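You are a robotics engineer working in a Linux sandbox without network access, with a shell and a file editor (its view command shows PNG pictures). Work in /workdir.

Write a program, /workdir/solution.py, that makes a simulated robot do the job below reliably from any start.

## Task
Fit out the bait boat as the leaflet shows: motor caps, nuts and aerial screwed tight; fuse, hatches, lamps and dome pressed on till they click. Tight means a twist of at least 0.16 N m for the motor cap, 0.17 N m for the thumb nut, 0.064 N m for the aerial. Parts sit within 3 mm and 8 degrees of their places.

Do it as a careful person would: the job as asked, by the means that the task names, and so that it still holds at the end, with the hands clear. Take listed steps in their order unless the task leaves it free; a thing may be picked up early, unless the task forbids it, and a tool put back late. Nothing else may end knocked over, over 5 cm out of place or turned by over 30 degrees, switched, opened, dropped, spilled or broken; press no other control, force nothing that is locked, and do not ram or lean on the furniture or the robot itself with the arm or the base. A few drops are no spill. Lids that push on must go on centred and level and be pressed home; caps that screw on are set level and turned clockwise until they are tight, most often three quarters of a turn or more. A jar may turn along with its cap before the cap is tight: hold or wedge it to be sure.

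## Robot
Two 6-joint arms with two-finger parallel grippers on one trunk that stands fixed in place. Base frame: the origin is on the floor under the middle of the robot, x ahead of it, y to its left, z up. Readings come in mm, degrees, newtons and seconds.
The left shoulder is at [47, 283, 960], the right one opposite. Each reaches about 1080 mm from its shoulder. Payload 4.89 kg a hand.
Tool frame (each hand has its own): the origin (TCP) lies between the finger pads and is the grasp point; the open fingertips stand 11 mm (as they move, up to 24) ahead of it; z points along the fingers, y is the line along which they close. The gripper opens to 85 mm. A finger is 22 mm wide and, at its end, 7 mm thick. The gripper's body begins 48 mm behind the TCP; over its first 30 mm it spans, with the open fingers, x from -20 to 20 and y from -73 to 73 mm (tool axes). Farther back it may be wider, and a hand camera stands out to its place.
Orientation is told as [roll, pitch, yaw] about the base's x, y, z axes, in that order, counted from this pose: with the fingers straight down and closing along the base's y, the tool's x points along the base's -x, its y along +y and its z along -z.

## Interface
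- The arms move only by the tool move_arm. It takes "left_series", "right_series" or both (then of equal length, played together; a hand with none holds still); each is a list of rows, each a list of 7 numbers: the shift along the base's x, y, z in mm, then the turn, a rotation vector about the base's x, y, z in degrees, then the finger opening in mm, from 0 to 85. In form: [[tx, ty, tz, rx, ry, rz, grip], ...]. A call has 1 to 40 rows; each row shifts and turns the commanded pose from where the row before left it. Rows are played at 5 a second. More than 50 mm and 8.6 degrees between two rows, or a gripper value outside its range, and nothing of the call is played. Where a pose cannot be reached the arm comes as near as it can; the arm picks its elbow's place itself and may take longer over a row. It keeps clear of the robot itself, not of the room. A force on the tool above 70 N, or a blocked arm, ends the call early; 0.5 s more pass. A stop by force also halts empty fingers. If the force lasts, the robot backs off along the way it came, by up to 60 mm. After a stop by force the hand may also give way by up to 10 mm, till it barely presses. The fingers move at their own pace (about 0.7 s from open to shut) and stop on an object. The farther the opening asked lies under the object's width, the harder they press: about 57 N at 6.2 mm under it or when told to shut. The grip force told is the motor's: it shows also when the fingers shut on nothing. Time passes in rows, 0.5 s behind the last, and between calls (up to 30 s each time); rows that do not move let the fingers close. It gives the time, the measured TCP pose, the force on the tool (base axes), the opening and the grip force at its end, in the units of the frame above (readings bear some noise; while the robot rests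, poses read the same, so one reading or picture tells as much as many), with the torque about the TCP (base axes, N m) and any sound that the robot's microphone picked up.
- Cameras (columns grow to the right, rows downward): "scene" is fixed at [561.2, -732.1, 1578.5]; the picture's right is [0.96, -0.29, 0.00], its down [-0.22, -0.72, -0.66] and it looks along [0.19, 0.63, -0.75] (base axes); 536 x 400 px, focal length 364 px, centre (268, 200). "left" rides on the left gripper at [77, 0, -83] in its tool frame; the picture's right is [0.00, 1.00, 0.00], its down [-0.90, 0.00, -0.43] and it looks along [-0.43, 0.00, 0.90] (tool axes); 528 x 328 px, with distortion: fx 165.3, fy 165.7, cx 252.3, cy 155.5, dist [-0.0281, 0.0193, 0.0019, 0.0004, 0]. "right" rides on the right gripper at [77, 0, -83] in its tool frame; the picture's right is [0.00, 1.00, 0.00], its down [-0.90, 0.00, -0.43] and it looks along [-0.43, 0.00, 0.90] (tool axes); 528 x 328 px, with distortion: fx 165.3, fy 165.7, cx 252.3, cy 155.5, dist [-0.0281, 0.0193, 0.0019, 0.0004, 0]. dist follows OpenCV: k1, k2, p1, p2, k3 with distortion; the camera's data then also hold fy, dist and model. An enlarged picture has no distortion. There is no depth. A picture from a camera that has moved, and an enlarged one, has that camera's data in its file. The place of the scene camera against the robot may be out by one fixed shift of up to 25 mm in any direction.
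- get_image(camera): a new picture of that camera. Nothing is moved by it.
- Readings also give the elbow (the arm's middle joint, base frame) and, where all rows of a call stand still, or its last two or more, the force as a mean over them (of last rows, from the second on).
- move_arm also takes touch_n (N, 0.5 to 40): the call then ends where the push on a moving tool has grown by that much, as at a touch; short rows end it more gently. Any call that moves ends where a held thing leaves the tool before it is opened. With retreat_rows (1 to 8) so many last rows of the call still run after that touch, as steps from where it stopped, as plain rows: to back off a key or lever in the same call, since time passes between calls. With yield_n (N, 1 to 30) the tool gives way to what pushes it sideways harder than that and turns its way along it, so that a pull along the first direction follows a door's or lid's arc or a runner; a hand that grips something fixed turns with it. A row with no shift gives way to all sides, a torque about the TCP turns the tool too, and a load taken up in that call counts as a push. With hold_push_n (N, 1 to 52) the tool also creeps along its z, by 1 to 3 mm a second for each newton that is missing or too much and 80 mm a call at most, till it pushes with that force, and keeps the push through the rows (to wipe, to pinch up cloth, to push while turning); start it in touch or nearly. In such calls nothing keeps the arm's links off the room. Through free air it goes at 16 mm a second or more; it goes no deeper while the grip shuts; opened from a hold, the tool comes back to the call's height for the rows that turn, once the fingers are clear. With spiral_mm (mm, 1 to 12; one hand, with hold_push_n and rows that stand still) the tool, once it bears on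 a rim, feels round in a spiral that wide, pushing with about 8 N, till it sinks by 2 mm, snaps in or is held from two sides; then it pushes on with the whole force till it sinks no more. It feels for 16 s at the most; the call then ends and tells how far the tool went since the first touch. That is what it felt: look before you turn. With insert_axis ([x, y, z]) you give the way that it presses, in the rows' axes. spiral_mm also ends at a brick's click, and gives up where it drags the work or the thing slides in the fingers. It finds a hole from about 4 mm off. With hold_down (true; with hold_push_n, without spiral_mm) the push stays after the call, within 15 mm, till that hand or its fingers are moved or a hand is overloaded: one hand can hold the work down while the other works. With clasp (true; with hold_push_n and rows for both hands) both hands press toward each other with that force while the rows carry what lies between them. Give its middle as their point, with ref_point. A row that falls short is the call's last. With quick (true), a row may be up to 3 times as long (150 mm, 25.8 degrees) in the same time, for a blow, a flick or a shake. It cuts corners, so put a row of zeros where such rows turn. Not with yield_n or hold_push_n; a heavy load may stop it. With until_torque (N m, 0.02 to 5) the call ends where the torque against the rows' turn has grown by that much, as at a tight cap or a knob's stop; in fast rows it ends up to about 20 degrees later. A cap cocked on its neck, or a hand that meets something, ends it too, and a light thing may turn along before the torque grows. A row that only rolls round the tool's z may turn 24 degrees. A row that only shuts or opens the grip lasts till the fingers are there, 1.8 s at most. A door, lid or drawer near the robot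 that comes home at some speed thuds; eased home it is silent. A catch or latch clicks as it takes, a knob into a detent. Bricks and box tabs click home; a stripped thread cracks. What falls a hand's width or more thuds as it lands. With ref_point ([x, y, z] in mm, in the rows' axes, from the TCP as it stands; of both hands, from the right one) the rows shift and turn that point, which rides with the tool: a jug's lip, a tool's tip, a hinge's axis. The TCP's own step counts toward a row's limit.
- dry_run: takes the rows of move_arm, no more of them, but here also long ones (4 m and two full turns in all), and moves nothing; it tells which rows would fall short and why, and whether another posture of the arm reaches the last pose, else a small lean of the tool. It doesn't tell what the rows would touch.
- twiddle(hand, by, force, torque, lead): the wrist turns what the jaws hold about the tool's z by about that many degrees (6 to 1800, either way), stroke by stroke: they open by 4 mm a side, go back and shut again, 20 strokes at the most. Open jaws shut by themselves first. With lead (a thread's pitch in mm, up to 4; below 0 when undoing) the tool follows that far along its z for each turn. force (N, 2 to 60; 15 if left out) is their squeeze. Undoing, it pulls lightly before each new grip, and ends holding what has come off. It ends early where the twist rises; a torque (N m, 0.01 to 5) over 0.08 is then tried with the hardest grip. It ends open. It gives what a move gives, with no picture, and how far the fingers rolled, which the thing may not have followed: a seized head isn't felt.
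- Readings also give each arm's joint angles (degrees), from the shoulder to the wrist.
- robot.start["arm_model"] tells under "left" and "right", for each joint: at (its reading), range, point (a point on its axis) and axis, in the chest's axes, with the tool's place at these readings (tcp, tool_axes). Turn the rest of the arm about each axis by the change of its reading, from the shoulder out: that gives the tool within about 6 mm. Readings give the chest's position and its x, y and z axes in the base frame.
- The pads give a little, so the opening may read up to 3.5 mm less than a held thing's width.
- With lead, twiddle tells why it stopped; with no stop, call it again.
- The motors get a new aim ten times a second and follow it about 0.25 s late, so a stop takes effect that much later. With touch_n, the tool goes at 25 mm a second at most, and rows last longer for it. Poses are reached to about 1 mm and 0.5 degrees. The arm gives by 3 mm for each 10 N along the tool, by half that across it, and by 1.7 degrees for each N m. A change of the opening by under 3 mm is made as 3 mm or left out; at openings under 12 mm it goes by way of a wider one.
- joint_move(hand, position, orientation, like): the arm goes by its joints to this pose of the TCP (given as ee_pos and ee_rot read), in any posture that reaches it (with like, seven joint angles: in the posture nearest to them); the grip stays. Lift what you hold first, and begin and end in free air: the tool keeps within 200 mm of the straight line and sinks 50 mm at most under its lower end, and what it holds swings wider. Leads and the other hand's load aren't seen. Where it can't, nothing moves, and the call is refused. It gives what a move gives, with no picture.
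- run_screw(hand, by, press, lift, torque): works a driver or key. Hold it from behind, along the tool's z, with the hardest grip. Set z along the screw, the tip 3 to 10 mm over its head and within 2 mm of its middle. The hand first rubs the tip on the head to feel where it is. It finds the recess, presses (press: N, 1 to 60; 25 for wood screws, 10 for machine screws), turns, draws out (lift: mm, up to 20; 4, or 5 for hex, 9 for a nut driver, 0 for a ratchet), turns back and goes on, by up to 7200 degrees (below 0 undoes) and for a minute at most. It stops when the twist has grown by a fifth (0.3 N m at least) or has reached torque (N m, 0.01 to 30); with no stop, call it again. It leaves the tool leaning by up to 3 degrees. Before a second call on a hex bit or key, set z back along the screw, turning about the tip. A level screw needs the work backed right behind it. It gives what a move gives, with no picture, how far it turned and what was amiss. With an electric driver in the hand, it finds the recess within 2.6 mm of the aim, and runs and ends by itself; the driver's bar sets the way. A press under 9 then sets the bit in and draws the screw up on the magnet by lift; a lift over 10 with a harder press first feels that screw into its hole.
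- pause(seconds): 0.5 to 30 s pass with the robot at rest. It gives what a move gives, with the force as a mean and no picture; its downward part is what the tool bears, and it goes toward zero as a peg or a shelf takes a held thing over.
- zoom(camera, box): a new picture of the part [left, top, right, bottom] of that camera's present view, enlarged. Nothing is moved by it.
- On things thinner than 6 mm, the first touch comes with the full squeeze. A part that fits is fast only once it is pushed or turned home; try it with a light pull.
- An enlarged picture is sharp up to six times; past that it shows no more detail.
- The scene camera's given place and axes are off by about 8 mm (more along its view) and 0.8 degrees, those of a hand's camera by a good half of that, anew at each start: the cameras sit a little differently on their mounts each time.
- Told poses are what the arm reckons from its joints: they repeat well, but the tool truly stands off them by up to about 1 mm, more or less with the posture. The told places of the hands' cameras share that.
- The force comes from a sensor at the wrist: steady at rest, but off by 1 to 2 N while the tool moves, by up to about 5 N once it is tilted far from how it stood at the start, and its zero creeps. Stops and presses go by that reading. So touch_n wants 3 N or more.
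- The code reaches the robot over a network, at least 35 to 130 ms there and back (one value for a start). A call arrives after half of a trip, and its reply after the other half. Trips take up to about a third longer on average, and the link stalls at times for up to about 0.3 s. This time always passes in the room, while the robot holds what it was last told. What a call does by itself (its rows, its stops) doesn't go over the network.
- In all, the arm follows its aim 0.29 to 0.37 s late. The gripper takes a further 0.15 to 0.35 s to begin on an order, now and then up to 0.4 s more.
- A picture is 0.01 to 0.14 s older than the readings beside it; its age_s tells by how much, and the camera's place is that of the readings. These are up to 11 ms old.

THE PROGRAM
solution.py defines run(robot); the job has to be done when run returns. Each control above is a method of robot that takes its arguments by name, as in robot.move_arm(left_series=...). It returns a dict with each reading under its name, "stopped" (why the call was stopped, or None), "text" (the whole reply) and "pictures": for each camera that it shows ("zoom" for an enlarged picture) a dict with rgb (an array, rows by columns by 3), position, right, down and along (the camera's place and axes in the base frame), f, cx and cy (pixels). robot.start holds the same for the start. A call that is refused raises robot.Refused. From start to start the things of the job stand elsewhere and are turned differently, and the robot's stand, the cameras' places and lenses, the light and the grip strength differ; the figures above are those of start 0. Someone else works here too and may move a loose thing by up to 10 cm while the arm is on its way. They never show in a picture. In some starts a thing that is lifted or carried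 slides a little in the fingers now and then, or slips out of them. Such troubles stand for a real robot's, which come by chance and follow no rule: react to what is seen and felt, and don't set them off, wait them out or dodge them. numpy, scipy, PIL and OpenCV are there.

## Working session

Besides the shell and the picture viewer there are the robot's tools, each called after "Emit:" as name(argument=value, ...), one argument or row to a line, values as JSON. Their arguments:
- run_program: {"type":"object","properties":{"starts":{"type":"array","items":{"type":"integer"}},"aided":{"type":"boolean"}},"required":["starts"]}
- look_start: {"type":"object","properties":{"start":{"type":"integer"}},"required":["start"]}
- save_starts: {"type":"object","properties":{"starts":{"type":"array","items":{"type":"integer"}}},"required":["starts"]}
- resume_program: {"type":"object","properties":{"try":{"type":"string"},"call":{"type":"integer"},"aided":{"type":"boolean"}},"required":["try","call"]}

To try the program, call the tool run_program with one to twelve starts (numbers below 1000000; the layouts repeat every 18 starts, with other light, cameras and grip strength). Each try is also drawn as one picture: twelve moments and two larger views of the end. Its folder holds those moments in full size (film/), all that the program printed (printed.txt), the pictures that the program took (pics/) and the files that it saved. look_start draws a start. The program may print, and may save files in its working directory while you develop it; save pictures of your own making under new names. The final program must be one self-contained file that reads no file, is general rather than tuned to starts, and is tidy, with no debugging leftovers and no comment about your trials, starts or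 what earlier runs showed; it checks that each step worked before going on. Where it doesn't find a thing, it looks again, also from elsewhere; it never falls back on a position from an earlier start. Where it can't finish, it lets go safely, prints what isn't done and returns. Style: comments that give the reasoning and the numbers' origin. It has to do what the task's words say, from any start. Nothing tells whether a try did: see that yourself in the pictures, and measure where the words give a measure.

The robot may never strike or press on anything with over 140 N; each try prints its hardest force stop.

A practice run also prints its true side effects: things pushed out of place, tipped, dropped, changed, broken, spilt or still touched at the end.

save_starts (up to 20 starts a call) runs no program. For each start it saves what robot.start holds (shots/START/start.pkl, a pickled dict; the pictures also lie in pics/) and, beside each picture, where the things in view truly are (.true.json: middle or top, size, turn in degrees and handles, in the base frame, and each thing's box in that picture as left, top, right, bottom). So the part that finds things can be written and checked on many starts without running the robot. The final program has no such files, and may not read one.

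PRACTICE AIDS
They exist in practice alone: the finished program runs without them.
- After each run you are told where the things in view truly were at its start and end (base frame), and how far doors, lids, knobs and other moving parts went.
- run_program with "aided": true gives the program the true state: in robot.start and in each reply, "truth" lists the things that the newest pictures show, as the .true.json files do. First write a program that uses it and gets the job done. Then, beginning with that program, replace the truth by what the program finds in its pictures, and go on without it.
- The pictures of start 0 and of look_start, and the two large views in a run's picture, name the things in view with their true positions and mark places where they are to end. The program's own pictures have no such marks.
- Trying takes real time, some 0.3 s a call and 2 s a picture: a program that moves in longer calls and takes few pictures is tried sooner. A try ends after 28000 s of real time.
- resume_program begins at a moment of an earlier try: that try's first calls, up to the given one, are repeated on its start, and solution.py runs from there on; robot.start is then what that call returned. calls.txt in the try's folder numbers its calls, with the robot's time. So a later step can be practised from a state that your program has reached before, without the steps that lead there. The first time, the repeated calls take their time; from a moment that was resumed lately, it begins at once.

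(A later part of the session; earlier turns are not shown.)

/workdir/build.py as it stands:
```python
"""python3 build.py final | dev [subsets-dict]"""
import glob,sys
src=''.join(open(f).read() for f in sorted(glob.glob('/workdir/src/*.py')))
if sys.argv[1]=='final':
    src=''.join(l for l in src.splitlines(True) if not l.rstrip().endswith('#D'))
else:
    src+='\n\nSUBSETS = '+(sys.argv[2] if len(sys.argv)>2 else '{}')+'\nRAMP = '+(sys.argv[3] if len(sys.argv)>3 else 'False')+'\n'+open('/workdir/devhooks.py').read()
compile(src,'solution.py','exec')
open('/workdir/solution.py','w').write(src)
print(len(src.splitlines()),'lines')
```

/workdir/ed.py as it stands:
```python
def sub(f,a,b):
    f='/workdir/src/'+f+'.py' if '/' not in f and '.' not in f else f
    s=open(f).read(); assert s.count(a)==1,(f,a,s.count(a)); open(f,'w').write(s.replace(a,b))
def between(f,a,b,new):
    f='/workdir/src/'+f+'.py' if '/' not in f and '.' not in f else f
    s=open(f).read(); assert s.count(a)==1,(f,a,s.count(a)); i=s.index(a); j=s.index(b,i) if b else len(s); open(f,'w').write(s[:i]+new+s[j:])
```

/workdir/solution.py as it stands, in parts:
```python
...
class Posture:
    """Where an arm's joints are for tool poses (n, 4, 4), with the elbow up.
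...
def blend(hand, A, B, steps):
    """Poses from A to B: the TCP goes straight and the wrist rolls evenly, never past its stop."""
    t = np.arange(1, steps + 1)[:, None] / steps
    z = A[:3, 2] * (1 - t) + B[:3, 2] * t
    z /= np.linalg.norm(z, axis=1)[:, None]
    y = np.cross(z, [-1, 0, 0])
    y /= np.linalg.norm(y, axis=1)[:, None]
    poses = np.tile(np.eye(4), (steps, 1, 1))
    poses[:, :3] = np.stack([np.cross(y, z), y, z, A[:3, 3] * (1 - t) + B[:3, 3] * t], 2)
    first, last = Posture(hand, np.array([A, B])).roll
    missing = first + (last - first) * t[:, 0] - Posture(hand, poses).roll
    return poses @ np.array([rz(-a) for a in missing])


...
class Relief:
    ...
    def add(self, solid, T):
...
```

```bash
cd /workdir && sed -n 1340,1760p solution.py
```

```text
    bite = min(bites(kind, seat_footing(kind)), key=lambda bite: bite.tool[2, 2])
    tools = thing.pose @ kind.spins @ bite.tool
    grips = []
    for hand, stroke in itertools.product(SIDE, range(30, 166, 15)):
        cost = relief.ease(hand, tools, bite.width, stroke) + 600 / stroke + 2 * (hand != at_work)
        grips.append((cost.min(), hand, tools[cost.argmin()], bite.width, stroke))
    return min(grips, key=first)


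def pressing_pose(bench, hand, point, other_point=None):
    """The cost and the pose of shut fingers on a point, upright if the arm is long enough, and with the
    camera turned away from the point where the other hand presses."""
    leans = [UPRIGHT] + [rz(a) @ ry(by) @ rz(-a) for by in (8, 16, 24) for a in range(0, 360, 45)]
    tools = np.array([pose(point) @ leaning @ rz(turn) @ FINGERS_DOWN @ pose((0, 0, -fingertip(0)))
                      for leaning in leans for turn in range(0, 360, 30)])
    cost = Relief(bench).ease(hand, shifted(tools, 8 * UP), 0)
    if other_point is not None:
        cost += tools[:, :3, 0] @ unit(other_point - point) / 4
    return cost.min(), tools[cost.argmin()]


def viewpoint(hand, target, distance, yaw, slant=5, lowest=0):
    """A tool pose in reach, no lower than that, from which the camera has the target ahead of the fingers."""
    wishes = list(itertools.product(range(-180, 180, 15), range(-30, 36, 5)))
    tools = []
    for turn, tilt in wishes:
        axes = rz(yaw + turn) @ ry(9.5 - tilt) @ FINGERS_DOWN
        sight = (axes @ ry(-9.5))[:3, 2]  # through the middle of the picture's part above the fingers
        tools.append(shifted(axes, target - distance * sight - (axes @ CAMERA_IN_TOOL)[:3, 3]))
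    tools = np.array(tools)
    cost = np.array([abs(turn) / 40 + ((tilt - slant) / 12) ** 2 for turn, tilt in wishes])
    cost[~Posture(hand, tools).reaches(8) | (tools[:, 2, 3] < lowest)] = np.inf
    return tools[cost.argmin()] if np.isfinite(cost.min()) else None


# ----------------------------------------------------------------------------------------------
# One arm with its gripper and camera.
# ----------------------------------------------------------------------------------------------
FOCAL, CENTRE, FRAME = 165.0, np.array([252.0, 155.0]), np.array([528, 328])  # of the hand cameras
AHEAD = (102, 0, 402, 186)  # the part of their view that the fingers leave free
AT_PADS = (150, 140, 370, 277)
WIDE = (52, 0, 452, 248)


class Trouble(Exception):
    """A step went wrong; it is begun again from a new look."""


class Impasse(Exception):
    """The job can't go on."""


class Hand:
    def __init__(self, robot, name):
        self.robot, self.name = robot, name
        self.reply = robot.start
        self.aim = self.pose  # the commanded pose, which rows count from
        self.asked = min(self.opening, 85.0)
        self.mount = np.eye(4)  # from the told pose of the camera to its true one
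        self.wood = None
        self.load, self.width = None, None  # the kind in the fingers, and their opening
        self.taken, self.held = None, None  # its pose in the tool's frame as it was taken, and as last seen
        self.clicked = False
        self.park = pose(PARK * (1, SIDE[name], 1)) @ FINGERS_DOWN

    def reading(self, name):
        return np.array(self.reply[f"{self.name}_{name}"], float)

    @property
    def pose(self):
        roll, pitch, yaw = self.reading("ee_rot")
        return pose(self.reading("ee_pos")) @ rz(yaw) @ ry(pitch) @ rx(roll) @ FINGERS_DOWN

    @property
    def opening(self):
        return float(self.reading("grip_width"))

    @property
    def points(self):
        load = [apply(self.held, self.load.skin)] if self.load else []
        return np.vstack([*hand_points(round(self.opening)), *load])

    def height_over(self, tool):
        return self.pose[2, 3] - tool[2, 3]

    def call(self, control, **arguments):
        try:
            return getattr(self.robot, control)(**arguments)
        except self.robot.Refused as refusal:
            raise Trouble(f"{control} was refused ({refusal})") from refusal

    def act(self, control, **arguments):
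        self.reply = reply = self.call(control, **arguments)
        sounds = " ".join(line for line in reply["text"].splitlines() if line.startswith("heard"))
        self.clicked |= "snap" in sounds or "click" in sounds

    def check_load(self):
        if self.load and ("left the tool" in (self.reply["stopped"] or "") or self.opening < self.width - 4.5):
            name, self.load = self.load.name, None
            raise Trouble(f"the {name} slipped out of the fingers")

    def play(self, poses, grips=None, **options):
        """Go through these poses.  Returns whether the last one was reached."""
        for k in range(0, len(poses), 40):
            part = list(poses[k:k + 40])
            rows = [[*map(float, B[:3, 3] - A[:3, 3]), *map(float, turn_between(A, B)), float(grip)]
                    for A, B, grip in zip([self.aim] + part, part, grips or [self.asked] * 40)]
            self.act("move_arm", **{self.name + "_series": rows}, **options)
            cut_short = bool(self.reply["stopped"]) or "out of reach" in self.reply["text"]
            # A stop or a push leaves the commanded pose elsewhere; count from where the tool is.
            astray = np.linalg.norm((self.pose - part[-1])[:3, 3]) > 2
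            self.aim = self.pose if cut_short or astray or "hold_push_n" in options else part[-1]
            self.check_load()
            if cut_short:
                return False
        return True

    def line(self, A, B, stride=42.0, swing=8.0):
        """Poses from A to B, about stride mm and swing degrees apart, drawn in where the arm is too short."""
        rolls = Posture(self.name, np.array([A, B])).roll
        turn = abs(rolls[1] - rolls[0]) + np.degrees(np.arccos(min(A[:3, 2] @ B[:3, 2], 1)))
        steps = int(max(np.linalg.norm(B[:3, 3] - A[:3, 3]) / stride, turn / swing)) + 1
        for more in range(60):
            poses = list(drawn_in(self.name, np.array([A, *blend(self.name, A, B, steps + more)])))
            if all(np.linalg.norm(turn_between(P, Q)) < 1.05 * swing and np.linalg.norm((Q - P)[:3, 3]) < stride + 3
                   for P, Q in zip(poses, poses[1:])):
                break
        return poses[1:]

    def go(self, goal, stride=42.0, **options):
        return self.play(self.line(self.aim, goal, stride), **options)

    def rise(self, by):
        return self.go(shifted(self.aim, by * UP))

    def feel_down(self, goal, start, end, touch):
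        """Come down the vertical through the goal, from start to end mm over it, till a touch.

        The arm keeps its small offset from the commanded pose on such a way, so counting from
        the measured pose takes that offset out.  Returns whether it touched.
        """
        self.aim = self.pose
        heights = np.linspace(start, end, int((start - end) / 3.5) + 2)
        down = drawn_in(self.name, np.array([shifted(goal, z * UP) for z in heights[1:]]), spare=2)
        return not self.play([*self.line(self.aim, shifted(goal, start * UP), 5), *down], touch_n=touch)

    def push(self, force, **options):
        """Press straight down with that force.  The arm gives twice as much along the tool as across it,
        so a leaning tool is driven partly along itself."""
        along = self.pose[:3, 2]
        axis = unit(along * -along[2] - UP)
        self.play([self.aim] * 6, hold_push_n=force, insert_axis=list(map(float, axis)), **options)

    def press_till_click(self, forces):
        """Press harder and harder till there is a click, then ease off gently."""
        for force in forces:
            if not self.clicked:
                self.push(force)
        self.push(2)

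    @staticmethod
    def rolls(start, by):
        """Rows that only roll round the tool's z, which may be 24 degrees long."""
        steps = int(abs(by) / 23) + 1
        return [start @ rz(by * k / steps) for k in range(1, steps + 1)]

    def rolled_from(self, start):
        return heading((inv(start) @ self.aim)[:3, 0])

    def roll_back(self, start, width, shut):
        """Open by 4 mm a side and roll back to the start.  If asked, shut there with about 25 N and bear
        down with 2 N, so that the thread's first turn catches."""
        angle = self.rolled_from(start)
        way = [self.aim, start @ rz(angle), *self.rolls(start @ rz(angle), -angle)]
        grips = [width + 8] * len(way) + [width - 2] * 2 * shut
        self.asked = grips[-1]
        if not self.play(way + [start, shifted(start, -0.7 * UP)] * shut, grips):
            raise Trouble("the fingers met something between two strokes")

    def tighten(self, stroke, torque, lead):
        """A slow stroke on what stands between the open fingers.  Returns whether the twist rose to the torque."""
        self.act("twiddle", hand=self.name, by=stroke, force=25, torque=torque, lead=lead)
        self.aim, self.asked = self.pose, min(self.opening, 85.0)
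        return "rose to the torque" in (self.reply["stopped"] or "")

    def grip(self, opening):
        self.asked = float(np.clip(opening, 0, 85))
        self.play([self.aim])

    def box_round(self, points, margin=14):
        """The part of the camera's view that holds these points."""
        seen = apply(inv(self.pose @ CAMERA_IN_TOOL @ self.mount), points)
        pixels = CENTRE + FOCAL * seen[:, :2] / np.maximum(seen[:, 2:], 20)
        size = FRAME * np.clip(((np.ptp(pixels, axis=0) + 2 * margin) / FRAME).max(), 1 / 6, 0.8)
        corner = np.clip((pixels.min(0) + pixels.max(0) - size) / 2, 0, FRAME - size)
        return (*corner, *(corner + size))

    def picture(self, box):
        reply = self.call("zoom", camera=self.name, box=[int(round(b)) for b in box])
        data = reply["pictures"]["zoom"]
        view = View(data["rgb"].astype(np.float32), None, data["f"], np.array([data["cx"], data["cy"]]) - 0.5)
        view.told = pose(data["position"])
        view.told[:3, :3] = Rotation.from_matrix(np.c_[data["right"], data["down"], data["along"]]).as_matrix()
        view.tool, view.opening = self.pose, round(self.opening, 1)
        wood = wood_colour(view.rgb)
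        view.wood = self.wood = self.wood if wood is None else wood
        self.place_camera(view)
        return view

    def place_camera(self, view):
        view.camera = view.told @ self.mount
        tool = inv(view.camera) @ view.tool
        view.in_the_way = [(fingers_as_seen(view.opening), tool)]
        if self.load:
            view.in_the_way.append((self.load.solids, tool @ self.held))


# ----------------------------------------------------------------------------------------------
# Getting about and looking.  One arm works at a time; the other waits beside the robot.
# ----------------------------------------------------------------------------------------------
FIRST_LOOK = np.array([760.0, 0.0, 830.0])  # straight ahead, a deck's height over a usual bench
# Views for the left hand, mirrored for the right: (target from the hull's middle, distance, yaw, slant).
# The hull is seen from three sides, which tells the camera's errors from the hull's own place.
HULL_VIEWS = [((0, 0, 0), 360, -80, 20), ((0, 0, 0), 360, -165, -10), ((0, 0, 0), 360, 70, 15)]
BENCH_VIEWS = [((-110, 330, -DECK_HEIGHT), 410, 0, 5), ((150, 330, -DECK_HEIGHT), 410, -165, 5)]


class Lookout:
    def __init__(self, robot):
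        self.hands = {name: Hand(robot, name) for name in SIDE}
        self.hand = self.hands["left"]
        self.bench = Bench(pose(FIRST_LOOK))
        self.carried = None
        self.goal = self.hand.aim  # of the last travel
        self.sought = list(KIT)  # the kinds that no search has failed to find yet
        self.lowest = FIRST_LOOK[2] + 200  # over the leaflet's stand, while its place is unknown

    def use(self, name):
        if name != self.hand.name:
            self.travel(self.hand.park)
            self.hand = self.hands[name]
        return self.hand

    def raised(self, goal, relief, room=12):
        """The goal, raised till the hand has that much room under it."""
        hand = self.hand
        for _ in range(5):
            short = room - relief.headroom(hand.name, goal[None], hand.points)
            if short <= 0:
                break
            goal = drawn_in(hand.name, shifted(goal, (short + 1) * UP)[None])[0]
        return goal

    def travel(self, goal):
        """Straight up, across at the lowest height that clears everything, and straight down."""
        hand, relief, points = self.hand, Relief(self.bench, but=self.carried), self.hand.points
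        ends, self.goal = (hand.aim, goal), goal
        for height in max(T[2, 3] for T in ends) + np.arange(0, 400, 15):
            up, over = (shifted(T, (height - T[2, 3]) * UP) for T in ends)
            if relief.headroom(hand.name, np.array(hand.line(up, up) + hand.line(up, over, 15, 4)), points) > 10:
                break
        else:
            raise Trouble("there is no free way for the arm")
        way = []
        for A, B in ((hand.aim, up), (up, over), (over, goal)):
            if np.abs(B - A).max() > 0.01:
                way += hand.line(A, B)
                way.append(way[-1])  # a row at rest, lest the lagging arm cut the corner
        if not hand.play(way):
            raise Trouble(f"the arm was stopped on its way ({hand.reply['stopped']})")

    def view(self, target, distance, yaw, slant):
        """A picture of the target from about there, or None if that is out of reach."""
        tool = viewpoint(self.hand.name, target, distance, yaw, slant, self.lowest)
        if tool is not None:
            self.travel(self.raised(tool, Relief(self.bench)))
            view = self.hand.picture(AHEAD)
            return view if view.wood is not None else None

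    def views(self, wishes):
        side = SIDE[self.hand.name]
        taken = [self.view(self.bench.hull.pose[:3, 3] + (x, side * y, z), distance, side * yaw, slant)
                 for (x, y, z), distance, yaw, slant in wishes]
        return [view for view in taken if view]

    def find_hull(self):
        for name, x, y in [("left", 0, 0), ("left", 0, 300), ("right", 0, -300), ("right", 100, 0)]:
            self.use(name)
            view = self.view(FIRST_LOOK + (x, y, 0), 380, -80 * SIDE[name], 15)
            score, T = guess_hull(view, FIRST_LOOK + (x, y, 0), FIRST_LOOK[2]) if view else (0, None)
            if score > 0.4:
                self.bench.move_hull(T)
                return view
        raise Trouble("the hull is nowhere to be seen")

    def calibrate(self, views, pads):
        """Find how the camera really sits on the hand, together with the hull's pose."""
        hand, hull = self.hand, self.bench.hull.pose

        def scene(x):
            mount, T = pose(x[:3], x[3:6]), hull @ pose(x[6:9], (0, 0, x[9]))
            return [(view, HULL.solids, inv(view.told @ mount) @ T, ()) for view in views]

        def with_pads(x):
            tool = inv(pads.told @ pose(x[:3], x[3:6])) @ pads.tool
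            return scene(x) + [(pads, fingers_as_seen(pads.opening), tool, ())]

        spread = np.array([5, 5, 8, 0.7, 0.7, 0.7, 8, 8, 2, 4])  # the mount's tolerances, then the guess's
        chance, best, share = np.random.default_rng(0), np.zeros(10), 0
        for attempt in range(12):
            x, good = fit(scene, spread, best + chance.normal(0, 0.7 * spread) * (attempt > 0),
                          (14, 10, 7, 5, 3, 2, 2))
            if good > share:
                best, share = x, good
            if share > 0.88:
                break
        if share < 0.7:
            raise Trouble("the hull's outline doesn't fit the pictures")
        x, _ = fit(with_pads, spread, best, (6, 4, 3, 2, 2))
        hand.mount = pose(x[:3], x[3:6])
        self.bench.move_hull(hull @ pose(x[6:9], (0, 0, x[9])))
        self.bench.level = self.bench.hull.pose[2, 3] - DECK_HEIGHT
        for view in views:
            hand.place_camera(view)

    def survey(self):
        for self.hand in reversed(self.hands.values()):
            self.hand.rise(max(self.lowest + 40 - self.hand.aim[2, 3], 0))
            if self.hand.name != "left":
                self.travel(self.hand.park)
        self.find_hull()
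        bench, views = self.bench, []
        for name in sorted(SIDE, key=lambda name: name != self.hand.name):
            hand = self.use(name)
            own = self.views(BENCH_VIEWS[:1])
            pads = hand.picture(AT_PADS)
            own += self.views(HULL_VIEWS + BENCH_VIEWS[1:])
            self.calibrate(own, pads)
            views += own
        guess = guess_leaflet(views, bench.hull.pose, bench.level)
        bench.things.append(Thing(LEAFLET, bench.settle(views, LEAFLET, guess, (10, 10, 0, 0, 0, 3), method=fit)[0]))
        self.lowest = bench.level + 90
        bench.search(views, fallen=False)
        self.look_for(KIT, bench.hull.pose[:3, 3], fallen=False)

    def look_for(self, kinds, near, fallen, turn=0):
        """Look from place to place, the nearest first, till none of these kinds is missing."""
        bench = self.bench
        hull = bench.hull.pose[:3, 3] * (1, 1, 0) + bench.level * UP
        spots = [hull + (x, y, 0) for x in (-170, 170) for y in (-470, -160, 160, 470)]
        spots.sort(key=lambda spot: np.linalg.norm(spot - near) + 400 * (spot[1] * SIDE[self.hand.name] < 0))
        for spot in ([near * (1, 1, 0) + bench.level * UP] if fallen else []) + spots:
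            if not any(bench.missing(kind) for kind in kinds):
                return
            if abs(spot[1]) > 250:
                self.use("left" if spot[1] > 0 else "right")
            view = self.view(spot, 330, turn + (0 if spot[0] < hull[0] else 180), 8)
            if view:
                bench.review(view)
                for doubt in bench.search([view], fallen):
                    if any(bench.missing(kind) for kind in kinds):
                        more = [self.view(doubt, 250, turn + yaw, 22) for yaw in (-120, 0, 120)]
                        bench.search([view, *filter(None, more)], fallen, closely=True)
        self.sought = [kind for kind in self.sought if not bench.missing(kind)]

    def look_at(self, thing, tool):
        """Open the hand over the tool pose, or near there where the camera has a free view from above."""
        hand, relief = self.hand, Relief(self.bench)
        hand.asked = 85

        def choices():
            yield shifted(tool, 65 * UP)
            for turn in (0, 60, -60, 120, -120, 180):
                yield viewpoint(hand.name, thing.middle, 190, heading(-tool[:3, 0]) + turn, 15)

        best = (np.inf, hand.aim)
        for look in choices():
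            if look is not None and Posture(hand.name, look[None]).reaches(0)[0]:
                look = self.raised(look, relief)
                eye = (look @ CAMERA_IN_TOOL)[:3, 3]
                flaw = 1 - self.bench.unhidden(eye, thing) + (lean(unit(eye - thing.middle)) > 42)
                best = min(best, (flaw, look), key=first)
                if flaw < 0.1:
                    break
        self.travel(best[1])
        return hand.picture(hand.box_round(apply(thing.pose, thing.kind.points), 45))

    def locate_hull(self, views):
        if not self.bench.locate_hull(views):
            raise Trouble("the hull isn't where it was seen")


# ----------------------------------------------------------------------------------------------
# Fitting the parts.
# ----------------------------------------------------------------------------------------------
TIPPING = 130  # a hard push ahead of this X is too far beyond the front chock, and lifts the stern
STERN = (-137, 0, 0)  # bare deck between the aft stud and the white lamp's post


class Fitter(Lookout):
    dropped = False  # whether the present step's part has fallen

    def fit_part(self, steps):
        """The first of these steps of the leaflet.  After any trouble it goes on from what is seen then."""
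        kind, seat = steps[0][0], pose(steps[0][1])
        thing, troubled = None, False
        self.bench.shunned, self.dropped = [], False
        for attempt in range(14):
            try:
                if troubled:
                    self.recover(seat)
                    troubled = False
                if kind in (MOTOR, BATTERY) and thing is None and attempt < 3:
                    self.clear_the_sides(steps)
                if thing is None or thing.seat is None:
                    thing, move = self.choose(kind, seat)
                    self.make(move, thing, seat)
                if thing.seat is not None:
                    return self.fasten(thing)
            except Trouble as trouble:
                print(f"{kind.name}: {trouble}")
```

```bash
cd /workdir && sed -n 1760,2141p solution.py
```

```text
                print(f"{kind.name}: {trouble}")
                self.bench.shunned.append((self.hand.name, self.goal))
                troubled = True
        raise Impasse(f"the {kind.name} could not be fitted")

    def make(self, move, thing, seat):
        if move.bite is None:
            self.slide(thing, move)
        elif not self.pick(thing, move, seat):
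            thing.seat, thing.fast = seat, thing.kind.clicks
        elif move.to_seat:
            self.place(thing, inv(self.bench.hull.pose) @ move.target)
        else:
            self.set_down(move.target)

    def clear_the_sides(self, steps):
        """Motor caps and hatches raise the hull's sides, so what they would hem in is moved away first."""
        for k, (kind, at) in enumerate(steps):
            for thing in self.bench.loose(kind):
                for _ in range(3):
                    if thing not in self.bench.things or not (move := way_out(self.bench, thing, pose(at), steps[:k])):
                        break
                    self.make(move, thing, pose(at))

    def choose(self, kind, seat):
        bench = self.bench
        for turn in (0, 60, -60):
            if not bench.loose(kind):
                self.look_for([kind], bench.hull.pose[:3, 3], True, turn)
        if not bench.loose(kind):
            raise Impasse(f"the {kind.name} is nowhere to be seen")
        # One that was set on this seat, but badly, is in the way of any other.
        things = [thing for thing in bench.loose(kind) if self.is_at(thing, seat, 40)] or bench.loose(kind)
        moves = [(thing, Planner(bench, thing, seat).best(self.hand.name)) for thing in things]
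        moves = [(thing, move) for thing, move in moves if move]
        if not moves:
            view = self.view(things[0].middle, 260, 75 * len(bench.shunned), 8)
            if view:
                bench.review(view, things[0])
            raise Trouble("no grip reaches it")
        thing, move = min(moves, key=lambda pair: pair[1].cost + (pair[1].hand != self.hand.name))
        return thing, move

    def is_at(self, thing, seat, within):
        return np.linalg.norm(apply(self.bench.hull.pose @ seat, thing.kind.middle) - thing.middle) < within

    def recover(self, seat):
        """Get the fingers free and clear, and find again whatever is lost."""
        hand, bench, thing = self.hand, self.bench, self.carried
        try:
            if hand.load:
                self.set_down(thing.pose)
        except Trouble:
            if hand.load:
                raise
        near, fell, self.carried = hand.pose[:3, 3], self.carried is not None, None
        if fell:
            bench.forget(thing, hand.pose @ hand.held)
            self.dropped = True
        hand.grip(hand.opening + 6)
        if near[2] < bench.level + 260:
            hand.rise(50)
        if not bench.hull_seen:
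            view = self.find_hull()
            bench.locate_hull([view], (10, 10, 1, 0.3, 0.3, 3))
            bench.review(view)
        home = shifted(bench.hull.pose @ seat, thing.kind.proud * UP) if fell else None
        if fell and np.linalg.norm(near[:2] - home[:2, 3]) < 60:  # it may have fallen onto its seat
            views = [view for yaw in (-90, 0) if (view := self.view(home[:3, 3], 240, yaw * SIDE[hand.name], 15))]
            T, share = bench.settle(views, thing.kind, home, (2, 2, 3, 4, 4, 0 if thing.kind.is_round else 3))
            if share > 0.75:
                bench.things.append(Thing(thing.kind, shifted(home, (T - home)[:3, 3])))
        self.look_for(self.sought, near, fallen=True)

    def come_down(self, tool, width, thing):
        """Lower the open fingers round the thing, as wide as there is room for, ready to stop at a touch."""
        hand = self.hand
        opening = (Relief(self.bench, but=thing).widest(hand.name, tool, width, (24, 16, 9, 5))
                   or Relief(self.bench, but=thing, snug=True).widest(hand.name, tool, width, [5]))
        if opening is None:
            raise Trouble("the fingers have no room there")
        hand.grip(opening)
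        over = self.raised(tool, Relief(self.bench))
        self.travel(over)
        hand.feel_down(tool, over[2, 3] - tool[2, 3], 0, 6)
        if hand.height_over(tool) > 3:
            raise Trouble("the fingers met something on their way down")
        hand.aim = hand.pose
        hand.play([tool])

    def approach(self, thing, move):
        """Look at the thing from close by.  Returns the move's tool pose, corrected by what is seen."""
        self.use(move.hand)
        before = thing.pose
        self.bench.review(self.look_at(thing, move.pick), thing)
        if thing not in self.bench.things:
            raise Trouble("it isn't where it was seen")
        return thing.pose @ inv(before) @ move.pick

    def slide(self, thing, move):
        """Draw the thing along under the shut fingertips, which hold better on it than it does on the bench."""
        tool, hand = self.approach(thing, move), self.hand
        if Relief(self.bench, but=thing, snug=True).room(hand.name, tool[None], 0)[0] < -3:
            raise Trouble("the fingers have no room there")
        if not -5.5 < self.touch_down(tool) < 4:
            raise Trouble("the fingertips didn't come onto its top")
        # Aimed 2.5 mm into its top, the springy arm bears on it with about 5 N.
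        start, way = shifted(hand.pose, -2.5 * UP), (move.target - thing.pose)[:3, 3]
        hand.play([start] * 2)
        hand.go(shifted(start, way), 8, touch_n=18)
        thing.pose = shifted(thing.pose, (hand.pose - start)[:3, 3] * (1, 1, 0))
        hand.rise(45)
        self.approach(thing, move._replace(pick=shifted(hand.aim, -45 * UP)))

    def pick(self, thing, move, seat):
        """Take the thing.  Returns False if it stands on the seat and withstands a light pull."""
        self.come_down(self.approach(thing, move), move.bite.width, thing)
        hand = self.hand
        # Moved meanwhile along itself, a long thing would still be between the pads, but by its end.
        is_long = np.ptp(apply(inv(move.bite.tool), thing.kind.points)[:, 0]) > 60
        if is_long and len(self.bench.shunned) < 3 and self.bench.has_moved(hand.picture(WIDE), thing):
            self.bench.forget(thing)
            raise Trouble("it isn't where it was seen")
        hand.grip(0)
        if not -4.5 < hand.opening - move.bite.width < 2.5 + 3 * (move.bite.cost >= 5):
            hand.grip(max(hand.opening, move.bite.width) + 9)
            raise Trouble("the fingers didn't close on it as they should")
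        self.carried = thing
        hand.load, hand.width = thing.kind, hand.opening
        # The pads square and centre it, but along them it stays where it lay.
        missed = (inv(hand.pose) @ thing.pose - inv(move.bite.tool))[:3, 3]
        hand.taken = hand.held = shifted(inv(move.bite.tool), missed * (1, 0, 1))
        if (thing.kind.clicks or thing.kind.tight) and self.is_at(thing, seat, 8):
            if not hand.go(shifted(hand.aim, 12 * UP), 3, touch_n=8):
                hand.push(2)
                self.release()
                return False
        return True

    def gauge_load(self, views):
        """Measure how the part lies in the fingers.  Mostly it is where it was taken, but it may have slid
        along the pads or turned between them.  Returns the share of its outline that is seen there."""
        hand = self.hand
        middle = apply(hand.taken, hand.load.middle)

        def scene(x):
            held = nudged(hand.taken, middle, x)
            return [(view, hand.load.solids, inv(view.camera) @ view.tool @ held, view.in_the_way[:1])
                    for view in views]

        best, share = None, -1
        for spread in [(0.7, 0.6, 0.7, 0.4, 0.7, 0.4), (3, 0.6, 4, 1, 5, 1), (9, 0.6, 7, 1, 12, 1)]:
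            x, good = seek(scene, spread)
            if good > share + 0.09:
                best, share = x, max(good, 0.5)
            if share > 0.82:
                break
        hand.held = nudged(hand.taken, middle, best)
        for view in views:
            hand.place_camera(view)
        return share

    def turn_over(self):
        """Take it that the load has been the other way up all along."""
        hand, thing = self.hand, self.carried
        thing.pose, hand.taken, hand.held = (T @ hand.load.turned_over for T in (thing.pose, hand.taken, hand.held))

    def look_at_load(self, target):
        """A wide picture, and a close one of the load's end near the camera with the place where it is to go."""
        hand = self.hand
        ahead = apply(hand.held, hand.load.points)[:, 0]
        near_end = hand.load.points[ahead > ahead.max() - 110]
        box = hand.box_round(np.vstack([apply(hand.pose @ hand.held, near_end), apply(target, near_end)]), 25)
        views = [hand.picture(WIDE), hand.picture(box)]
        share = self.gauge_load(views)
        if self.dropped and share < 0.75:
            self.turn_over()
            if self.gauge_load(views) > share + 0.2:
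                raise Trouble("it has landed the other way up")
            self.turn_over()
            self.gauge_load(views)
        return views

    def carry_over(self, target, clear):
        """Bring the load over the target pose, that far above the highest thing that it has to pass."""
        hand, relief = self.hand, Relief(self.bench, but=self.carried)
        entry = max(-relief.gap(apply(target, hand.load.skin), relief.mid), 0)
        self.travel(drawn_in(hand.name, shifted(target @ inv(hand.held), (entry + clear) * UP)[None])[0])
        return entry

    def set_down(self, target):
        hand, thing = self.hand, self.carried
        entry = self.carry_over(target, 30)
        self.look_at_load(target)
        goal = target @ inv(hand.held)
        hand.feel_down(goal, entry + 15, -6, 5)
        thing.pose = target
        self.release(back_out=Relief(self.bench).room(hand.name, hand.pose[None], hand.width + 9)[0] < -8)

    def release(self, back_out=False):
        """Let go and rise; fingers that reach under the thing first back out along themselves."""
        hand = self.hand
        opening = Relief(self.bench, but=self.carried).widest(hand.name, shifted(hand.pose, 3 * UP), hand.width, [9])
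        hand.load = self.carried = None
        hand.grip(opening or hand.width + 5)
        if back_out:
            hand.go(hand.aim @ pose((0, 0, -30)), 10, touch_n=10)
        hand.rise(45)

    def place(self, thing, seat):
        """Put the load on its seat, which is given in the hull's frame, and press on it if it clicks."""
        hand, bench, kind = self.hand, self.bench, thing.kind
        # Caught on a post or a coaming it stands 2.5 mm too high at least; on a well's rim, far more.
        # Beside its thread it comes down too far.
        lowest, highest = kind.proud - 4 if kind.tight else -6, kind.proud + 2.5 if kind.proud else 6
        for attempt in range(3):
            entry = self.carry_over(bench.hull.pose @ seat, 22)
            if not bench.locate_hull(self.look_at_load(bench.hull.pose @ seat)):  # the hand may hide the deck
                self.locate_hull(self.views(HULL_VIEWS[:1]))
                self.carry_over(bench.hull.pose @ seat, 22)
            goal = bench.hull.pose @ seat @ inv(hand.held)
            if not Posture(hand.name, goal[None]).spare[0] > 0.5:
                raise Trouble("its seat is out of reach with this grip")
            hand.go(shifted(goal, (entry + 8) * UP), 8)
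            hand.clicked = False
            hand.feel_down(goal, entry + 6, -8, 9)
            if hand.height_over(goal) > kind.proud + 1.5:  # a push lets it slide off a chamfer
                hand.push(14)
                if attempt and hand.height_over(goal) > highest:  # a last resort, as it may drag the hull
                    hand.push(12, spiral_mm=3)
                hand.push(2)
            if lowest < hand.height_over(goal) <= highest:
                break
        else:
            if self.dropped and hand.height_over(goal) > 12:  # then it must have landed the other way up
                self.turn_over()
            raise Trouble("it doesn't go onto its seat")
        if kind.clicks and seat[0, 3] < TIPPING:  # a leaning hand also pushes sideways, and would shift the hull
            hand.press_till_click([16] if lean(-goal[:3, 2]) > 20 else [18, 34, 50])
        thing.seat, thing.pose = seat, bench.hull.pose @ seat
        thing.fast, thing.turned = kind.clicks and hand.clicked, 0.0
        self.release()

    def inspect(self, thing, proud):
        """See that the part stands on its seat, that far over its home.  In doubt, look from a second side
        too, and at last feel for its top."""
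        hand, bench, kind = self.hand, self.bench, thing.kind
        views = []
        for turn in (0, 100):
            roll = Posture(hand.name, hand.aim[None]).roll[0]
            views.append(self.look_at(thing, hand.aim @ rz(np.copysign(turn, roll))))
            self.locate_hull(views)
            home = shifted(bench.hull.pose @ thing.seat, proud * UP)
            T, share = bench.settle(views, kind, home, (1.5, 1.5, 2, 2, 2, 0 if kind.is_round else 1.5), thing)
            off = apply(T, kind.middle) - apply(home, kind.middle)
            if share > 0.55 and np.hypot(*off[:2]) < 2.8 and off[2] < 2.5 and np.linalg.norm(turn_between(home, T)) < 6:
                return
        height = self.touch_down(self.best_press(apply(home, kind.top)))
        self.hand.rise(30)
        if abs(height) > 2.2:
            thing.seat, thing.pose, thing.fast = None, T, False
            if share < 0.55:
                bench.forget(thing)
            raise Trouble("it doesn't sit on its seat as it should")

    def fasten(self, thing):
        kind = thing.kind
        if thing.fast:
            return
        self.inspect(thing, max(kind.proud - kind.lead * thing.turned / 360, 0))
        if kind.clicks:
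            thing.fast = self.press_on_top(thing)
        elif kind.tight:
            thing.fast = self.screw(thing)
        else:
            return
        if not thing.fast:
            thing.seat = None
            raise Trouble("it doesn't click" if kind.clicks else "it doesn't come tight")

    def best_press(self, point):
        """Take the hand that reaches the point best.  Returns its pose with the shut fingers on the point."""
        choices = {name: pressing_pose(self.bench, name, point) for name in SIDE}
        hand = self.use(min(SIDE, key=lambda name: choices[name][0] + (name != self.hand.name)))
        return choices[hand.name][1]

    def touch_down(self, tool):
        """Come down with shut fingers.  Returns how far over the tool pose they touched."""
        hand = self.hand
        hand.grip(0)
        over = self.raised(tool, Relief(self.bench), 20)
        self.travel(over)
        hand.feel_down(tool, over[2, 3] - tool[2, 3], -8, 5)
        return hand.height_over(tool)

    def press_at(self, tool):
        hand = self.hand
        hand.clicked = False
        if abs(self.touch_down(tool)) < 6:
            hand.press_till_click([20, 32, 44, 52, 52])
        hand.rise(30)
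        return hand.clicked

    def press_on_top(self, thing):
        """Press the part home with shut fingers; at the bow, the other hand holds the stern down meanwhile.
        Returns whether it clicked."""
        bench = self.bench
        top, stern = apply(thing.pose, thing.kind.top) + thing.kind.proud * UP, apply(bench.hull.pose, STERN)
        if thing.seat[0, 3] < TIPPING:
            return self.press_at(self.best_press(top))
        holder, presser = (self.hands[name] for name in sorted(SIDE, key=lambda name: SIDE[name] * (top - stern)[1]))
        press = pressing_pose(bench, presser.name, top, stern)[1]
        if self.hand is presser:
            self.travel(self.raised(press, Relief(bench), 40))
        try:
            self.hand = holder
            if abs(self.touch_down(pressing_pose(bench, holder.name, stern, top)[1])) < 6:
                holder.push(30, hold_down=True)
            self.hand = presser
            return self.press_at(press)
        finally:
            self.hand = holder
            if holder.reading("force")[2] > 10:
                holder.push(2)
            holder.rise(30)
            self.use(presser.name)

    def screw(self, thing):
        """Run the part down in quick strokes, then tighten it slowly.  Returns whether it came tight."""
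        kind, bench = thing.kind, self.bench
        cost, name, tool, width, stroke = screw_grip(bench, thing, self.hand.name)
        if not np.isfinite(cost):
            raise Trouble("no hand has room to turn it")
        if name != self.hand.name:
            before = bench.hull.pose
            self.use(name)
            self.locate_hull([self.look_at(thing, tool)])
            tool = bench.hull.pose @ inv(before) @ tool
        hand, thread = self.hand, 360 * kind.proud / kind.lead
        self.come_down(tool, width, thing)
        unloaded, tight = hand.reading("force"), False
        for _ in range(int((1.5 * thread + 720) / stroke)):
            hand.roll_back(tool, width, shut=True)
            if abs(hand.opening - width) > 3:
                raise Trouble("the fingers didn't close on it as they should")
            free = hand.play(hand.rolls(hand.aim, stroke), until_torque=0.03 + 0.4 * kind.tight)
            thing.turned += hand.rolled_from(tool)
            # A side force shows that the tool is off the thread's axis; the arm gives 0.15 mm for each newton.
            tool = shifted(tool, (hand.reading("force") - unloaded) * (0.1, 0.1, 0))
            if not free or thing.turned > 1.1 * thread:
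                hand.roll_back(tool, width, shut=False)
                tight = hand.tighten(min(stroke, 60), 1.7 * kind.tight, kind.lead)
                if tight:
                    break
        hand.grip(width + 9)
        hand.rise(45)
        if tight and thing.turned < 0.6 * thread:
            self.inspect(thing, -0.5)
        return tight

    def withdraw(self):
        """Set down what is still held on whatever is under it, and take the hand clear."""
        hand = self.hand
        with contextlib.suppress(Trouble):
            if hand.load:
                hand.feel_down(hand.pose, 0, -300, 5)
                self.release()
        with contextlib.suppress(Trouble):
            self.travel(hand.park)


def run(robot):
    fitter = Fitter(robot)
    left = list(STEPS)
    try:
        fitter.survey()
        while left:
            fitter.fit_part(left)
            left.pop(0)
    except (Trouble, Impasse) as reason:
        print(f"Stopped: {reason}.  Not fitted: {', '.join(kind.name for kind, _ in left)}.")
    fitter.withdraw()
```

```bash
cd /workdir && cat > e17.py <<'EOF'
from ed import *
sub('a_geom','''    first, last = Posture(hand, np.array([A, B])).roll
    missing = first + (last - first) * t[:, 0] - Posture(hand, poses).roll''','''    start, end = Posture(hand, np.array([A, B])).roll
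    missing = start + (end - start) * t[:, 0] - Posture(hand, poses).roll''')
sub('g_work','''    except (Trouble, Impasse) as reason:
        print(f"Stopped''','''    except Exception as reason:  # whatever it is, the hand must still let go safely
        print(f"Stopped''')
EOF
python3 e17.py && python3 build.py final && python3 - <<'EOF'
import re,ast,collections
s=open('/workdir/solution.py').read()
t=ast.parse(s)
names=set()
for n in ast.walk(t):
    if isinstance(n,(ast.FunctionDef,ast.ClassDef)): names.add(n.name)
    if isinstance(n,ast.Name) and isinstance(n.ctx,ast.Store): names.add(n.id)
    if isinstance(n,ast.Attribute) and isinstance(n.ctx,ast.Store): names.add(n.attr)
loads=collections.Counter()
for n in ast.walk(t):
    if isinstance(n,ast.Name) and isinstance(n.ctx,ast.Load): loads[n.id]+=1
    if isinstance(n,ast.Attribute) and isinstance(n.ctx,ast.Load): loads[n.attr]+=1
print('never read:',[x for x in names if not loads[x]])
# unused locals / args per function
for f in ast.walk(t):
    if isinstance(f,ast.FunctionDef):
        st={n.id for n in ast.walk(f) if isinstance(n,ast.Name) and isinstance(n.ctx,ast.Store)}|{a.arg for a in f.args.args}
        ld={n.id for n in ast.walk(f) if isinstance(n,ast.Name) and isinstance(n.ctx,ast.Load)}
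        u=st-ld-{'_','self'}
        if u: print(f.name,u)
print(re.findall(r'.*(?:open\(|truth|note\(|pickle|start \d|trial|debug).*',s))
EOF
sed -n 1,40p mock.py
```

```text
2141 lines
never read: ['run', '_']
[]
"""Crude offline stand-in for the robot: only to shake out code errors.  python3 mock.py START [slip=N] [move=N]"""
import sys,os,pickle,runpy,time
import numpy as np
os.makedirs('/workdir/mockrun',exist_ok=True); os.chdir('/workdir/mockrun')
for f in os.listdir('.'): os.remove(f)
exec(open('/workdir/solution.py').read())
opts=dict(a.split('=') for a in sys.argv[2:])
K={k.name:k for k in KIT+[HULL,LEAFLET]}
found=pickle.load(open('/workdir/layouts.pkl','rb'))[int(sys.argv[1])]
WOOD=np.array([np.log(110.),.2,-.25])
def rgb_of(name,k):
    m=np.array(COLOURS[name or 'grey'][0][0])+WOOD; m[0]+=(-.18,.15,0)[k%3]*(name!='wood')
    g=m[0]-(m[1]+m[2])/3; return tuple(np.clip(np.exp([g+m[1],g,g+m[2]])-10,0,255))
class Mock:
    class Refused(Exception): pass
    def __init__(s):
        s.things=[Thing(K[n],T.copy()) for n,T in found]; s.hull=s.things[0].pose; s.level=s.hull[2,3]-92
        s.T={h:pose((550,200*d,1060))@FINGERS_DOWN for h,d in SIDE.items()}; s.w={h:85. for h in SIDE}; s.load={h:None for h in SIDE}; s.t=0; s.n=0; s.picks=0; s.looks=0
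        s.start=s.reply()
    def reply(s,stopped=None,text=''):
        r=dict(time=s.t,stopped=stopped,text=text,pictures={})
        for h in SIDE:
            r.update({h+'_ee_pos':s.T[h][:3,3].round(1).tolist(),h+'_ee_rot':Rotation.from_matrix((s.T[h]@inv(FINGERS_DOWN))[:3,:3]).as_euler('xyz',degrees=True).tolist(),h+'_grip_width':s.w[h],h+'_force':[0,0,0],h+'_torque':[0,0,0],h+'_grasp_force':0})
        return r
    def home(s,t):
        for k,at in STEPS:
            p=apply(s.hull,at)
            if k is t.kind and np.linalg.norm(p[:2]-t.pose[:2,3])<4 and t.pose[2,2]>.98: return p[2]
    def sunk(s,t,proud=1):
        z=s.home(t)
        return z+t.kind.proud*proud-t.pose[2,3] if z is not None else s.level-apply(t.pose,t.kind.points)[:,2].min()
    def between(s,h):
        for t in s.things[2:]:
            p=apply(inv(s.T[h])@t.pose,t.kind.skin); q=p[(abs(p[:,0])<11)&(p[:,2]<fingertip(s.w[h]/2))&(p[:,2]>-15)&(abs(p[:,1])<s.w[h]/2+1)]
            if len(q): return t,np.ptp(q[:,1])
    def move_arm(s,left_series=None,right_series=None,**o):
        h='left' if left_series else 'right'; rows=left_series or right_series; assert 0<len(rows)<=40; stopped=None; text=''; s.t+=.5
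        import json; json.dumps([rows,o])
        for r in rows:
            assert np.linalg.norm(r[:3])<=50 and np.linalg.norm(r[3:6])<=(24 if np.linalg.norm(r[:3])<1e-6 else 8.6) and 0<=r[6]<=85,r
```

```bash
cd /workdir && sed -n 40,90p mock.py | cut -c1-220; (timeout 560 python3 mock.py 5 slip=3 move=6 2>&1 | tail -12)
```

```text
            assert np.linalg.norm(r[:3])<=50 and np.linalg.norm(r[3:6])<=(24 if np.linalg.norm(r[:3])<1e-6 else 8.6) and 0<=r[6]<=85,r
            T=pose(turn=r[3:6])@s.T[h]; T[:3,3]=s.T[h][:3,3]+r[:3]; s.T[h]=T; s.t+=.2
            if not Posture(h,T[None]).spare[0]>0: print('OUT OF REACH',T[:3,3])
            if s.load[h] and r[6]>s.w[h]:
                t=s.load[h][0]; t.pose=shifted(t.pose,(min(s.sunk(t),0) if s.sunk(t,0)<0 else s.sunk(t,0))*UP); s.load[h]=None
            if not s.load[h]:
                b=s.between(h) if r[6]<s.w[h] else None
                if b and b[1]>r[6]: s.load[h]=(b[0],inv(T)@b[0].pose); s.w[h]=b[1]; s.picks+=b[0].pose[2,3]<s.level+30; s.fresh=b[0].pose[2,3]<s.level+30
                else: s.w[h]=r[6]
            if not s.load[h] and s.w[h]==0:
                tip=apply(T,(0,0,25)); under=[t for t in s.things[2:] if np.linalg.norm(t.middle[:2]-tip[:2])<8]
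                top=max([apply(t.pose,t.kind.points)[:,2].max() for t in under]+[s.hull[2,3]])
                if 'touch_n' in o and tip[2]<top: s.T[h]=shifted(T,(top-tip[2])*UP); stopped='touch'; break
                if o.get('hold_push_n',0)>30 and under: t=under[-1]; t.pose=shifted(t.pose,s.sunk(t,0)*UP); text='heard: snap'
            if s.load[h]:
                t,held=s.load[h]; t.pose=T@held
                if 'touch_n' in o and s.sunk(t)>0: s.T[h]=shifted(T,s.sunk(t)*UP); t.pose=s.T[h]@held; stopped='touch'; break
                if 'until_torque' in o:
                    t.pose=shifted(t.pose,-t.kind.lead*np.linalg.norm(r[3:6])/360*UP); s.load[h]=(t,inv(T)@t.pose)
                    if s.sunk(t,0)>0: stopped='torque'; break
                if o.get('hold_push_n',0)>20 and s.home(t): s.T[h]=shifted(T,s.sunk(t,0)*UP); t.pose=s.T[h]@held; text='heard: snap'
                if str(s.picks) in opts.get('slip','').split(',') and s.fresh and t.pose[2,3]>s.level+35:
                    s.load[h]=None; s.w[h]=0; t.pose=t.kind.resting(t.kind.rests[1],t.middle+(6,4,0),s.level,40); stopped='the held thing left the tool'; break
        return s.reply(stopped,text)
    def pause(s,seconds): return s.reply()
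    def twiddle(s,hand,by,**o):
        b=s.between(hand); s.t+=8
        if not b: return s.reply('the grip shut on nothing')
        t=b[0]; d=s.sunk(t,0); t.pose=shifted(t.pose,max(d,-2)*UP); s.w[hand]=b[1]+8
        return s.reply('the twist at the wrist rose to the torque asked for' if d>-2 else None)
    def zoom(s,camera,box):
        s.looks+=1
        if str(s.looks) in opts.get('move','').split(','):
            t=min([t for t in s.things[2:] if s.home(t) is None and t.middle[2]<s.level+50],key=lambda t:np.linalg.norm(t.middle-s.T[camera][:3,3])); t.pose=shifted(t.pose,(25,-20,0)); print('moved',t.kind.name)
        x0,y0,x1,y1=box; assert 0<=x0<x1<=528 and 0<=y0<y1<=328,box
        k=min(528/(x1-x0),328/(y1-y0)); C=s.T[camera]@CAMERA_IN_TOOL; c=(CENTRE-[x0,y0])*k
        img=np.zeros((656,1056,3),np.float32); img[:]=rgb_of('wood',0); v=View(img,C@pose((1,-2,3),(.3,.2,-.3)),165*k*2,(c-.5)*2+.5)
        items=[(apply(t.pose,so.points)[:,2].max(),so,t.pose,rgb_of(so.colour or {'leaflet':'white'}.get(t.kind.name),n)) for t in s.things for n,so in enumerate(t.kind.solids)]
        items+=[(2000,so,s.T[camera],(20+10*n,)*3) for n,so in enumerate(fingers_as_seen(round(s.w[camera],1))[::-1])]
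        for _,so,T,col in sorted(items,key=first): paint(v,[so],T,img,[tuple(map(float,col))])
        img=cv2.GaussianBlur(cv2.resize(img,(528,328),interpolation=cv2.INTER_AREA),(0,0),.7)
        return dict(time=s.t,text='',pictures=dict(zoom=dict(rgb=img.astype(np.uint8),position=C[:3,3],right=C[:3,0],down=C[:3,1],along=C[:3,2],f=165*k,cx=c[0],cy=c[1])))
t0=time.time(); m=Mock(); run(m); print('sim',round(m.t),'real',round(time.time()-t0),'pictures',m.looks)
handle: the fingers didn't close on it as they should
handle: the fingers didn't close on it as they should
handle: the fingers didn't close on it as they should
handle: the fingers didn't close on it as they should
handle: the fingers didn't close on it as they should
handle: the fingers didn't close on it as they should
handle: the fingers didn't close on it as they should
handle: the fingers didn't close on it as they should
handle: the fingers didn't close on it as they should
handle: the fingers didn't close on it as they should
Stopped: the handle could not be fitted.  Not fitted: handle, thumb nut, thumb nut, white lamp, green lamp, red lamp, aerial, dome.
sim 835 real 157 pictures 97
```

```bash
cd /workdir && cp solution.py final_candidate.py && python3 build.py dev && (timeout 560 python3 mock.py 5 slip=3 move=6 2>&1 | tail -3); grep -n -i -A8 "MOVE handle" mockrun/log.txt | head -60; cp final_candidate.py solution.py
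```

```text
2223 lines
handle: the fingers didn't close on it as they should
Stopped: the handle could not be fitted.  Not fitted: handle, thumb nut, thumb nut, white lamp, green lamp, red lamp, aerial, dome.
sim 835 real 161 pictures 97
350: 601.7 MOVE handle right cost 10.2 to bench lean 30 30 [592.83  36.09 778.94]
351- 605.6    [v084]
352- 605.6 review handle [ 0.03 -0.24] 0.75 0.63 True
353- 605.6 seen [592.86  35.85 778.94] [ 0.03 -0.24 -0.  ] 0.0
354- 615.0 came down [-0.09 -0.    0.  ] 33.4 [0. 0. 0.] None
355- 615.7 gripped 4.244872897575107 for 9.4 [0. 0. 0.]
356- 616.4 TROUBLE handle the fingers didn't close on it as they should
357: 618.0 MOVE handle right cost 10.2 to bench lean 30 30 [592.86  35.85 778.94]
358- 620.1    [v085]
359- 620.1 review handle [0.01 0.01] 0.77 0.65 True
360- 620.1 seen [592.88  35.85 778.94] [ 0.01  0.01 -0.  ] -0.0
361- 628.9 came down [ 0.   -0.01  0.  ] 33.4 [0. 0. 0.] None
362- 629.6 gripped 0.23743291364527153 for 9.4 [0. 0. 0.]
363- 630.3 TROUBLE handle the fingers didn't close on it as they should
364: 631.9 MOVE handle right cost 10.6 to bench lean 30 30 [592.88  35.85 778.94]
365- 638.0    [v086]
366- 638.0 review handle [0.16 0.08] 0.87 0.76 True
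367- 638.0 seen [593.03  35.94 778.94] [0.16 0.08 0.  ] -0.0
368- 645.8 came down [ 0.02 -0.    0.  ] 33.4 [0. 0. 0.] None
369- 646.5 gripped 0.2374097076117323 for 9.4 [0. 0. 0.]
370- 647.2 TROUBLE handle the fingers didn't close on it as they should
371: 648.8 MOVE handle right cost 10.8 to bench lean 30 30 [593.03  35.94 778.94]
372- 650.7    [v087]
373- 650.7 review handle [-0.01 -0.18] 0.88 0.75 True
374- 650.7 seen [593.02  35.76 778.94] [-0.01 -0.18 -0.  ] -0.0
375- 659.1 came down [ 0.02 -0.03  0.  ] 33.4 [0. 0. 0.] None
376- 659.8 gripped 4.239773467947913 for 9.4 [0. 0. 0.]
377- 660.5 TROUBLE handle the fingers didn't close on it as they should
378: 662.1 MOVE handle left cost 10.2 to bench lean 30 30 [593.02  35.76 778.94]
379- 673.7    [v088]
380- 673.7 review handle [-0.14  0.09] 0.77 0.65 True
381- 673.7 seen [592.88  35.84 778.94] [-0.14  0.09 -0.  ] 0.0
382- 682.9 came down [ 0.04 -0.01  0.  ] 33.4 [0. 0. 0.] None
383- 683.6 gripped 4.241381750266953 for 9.4 [0. 0. 0.]
384- 684.3 TROUBLE handle the fingers didn't close on it as they should
385: 685.9 MOVE handle left cost 10.2 to bench lean 30 30 [592.88  35.84 778.94]
386- 688.2    [v089]
387- 688.2 review handle [0.01 0.02] 0.77 0.65 True
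388- 688.2 seen [592.89  35.87 778.94] [ 0.01  0.02 -0.  ] -0.0
389- 696.8 came down [ 0.03 -0.05  0.  ] 33.4 [0. 0. 0.] None
390- 697.5 gripped 0.23737823317853213 for 9.4 [0. 0. 0.]
391- 698.2 TROUBLE handle the fingers didn't close on it as they should
392: 699.8 MOVE handle left cost 10.6 to bench lean 30 30 [592.89  35.87 778.94]
393- 705.9    [v090]
394- 705.9 review handle [ 0.13 -0.03] 0.88 0.75 True
395- 705.9 seen [593.02  35.84 778.94] [ 0.13 -0.03  0.  ] -0.1
396- 714.3 came down [-0.02 -0.02  0.  ] 33.4 [0. 0. 0.] None
397- 715.0 gripped 4.235152409218628 for 9.4 [0. 0. 0.]
398- 715.7 TROUBLE handle the fingers didn't close on it as they should
399: 717.3 MOVE handle left cost 10.7 to bench lean 30 30 [593.02  35.84 778.94]
400- 719.6    [v091]
401- 719.6 review handle [-0.03  0.19] 0.88 0.76 True
402- 719.6 seen [592.99  36.03 778.94] [-0.03  0.19 -0.  ] 0.1
403- 727.4 came down [ 0.03 -0.    0.  ] 33.4 [0. 0. 0.] None
404- 728.1 gripped 0.23738364722930783 for 9.4 [0. 0. 0.]
405- 728.8 TROUBLE handle the fingers didn't close on it as they should
406: 730.4 MOVE handle left cost 14.2 to bench lean 30 30 [592.99  36.03 778.94]
407- 736.9    [v092]
408- 736.9 review handle [-0.12 -0.17] 0.77 0.65 True
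409- 736.9 seen [592.87  35.85 778.94] [-0.12 -0.17 -0.  ] 0.0
```

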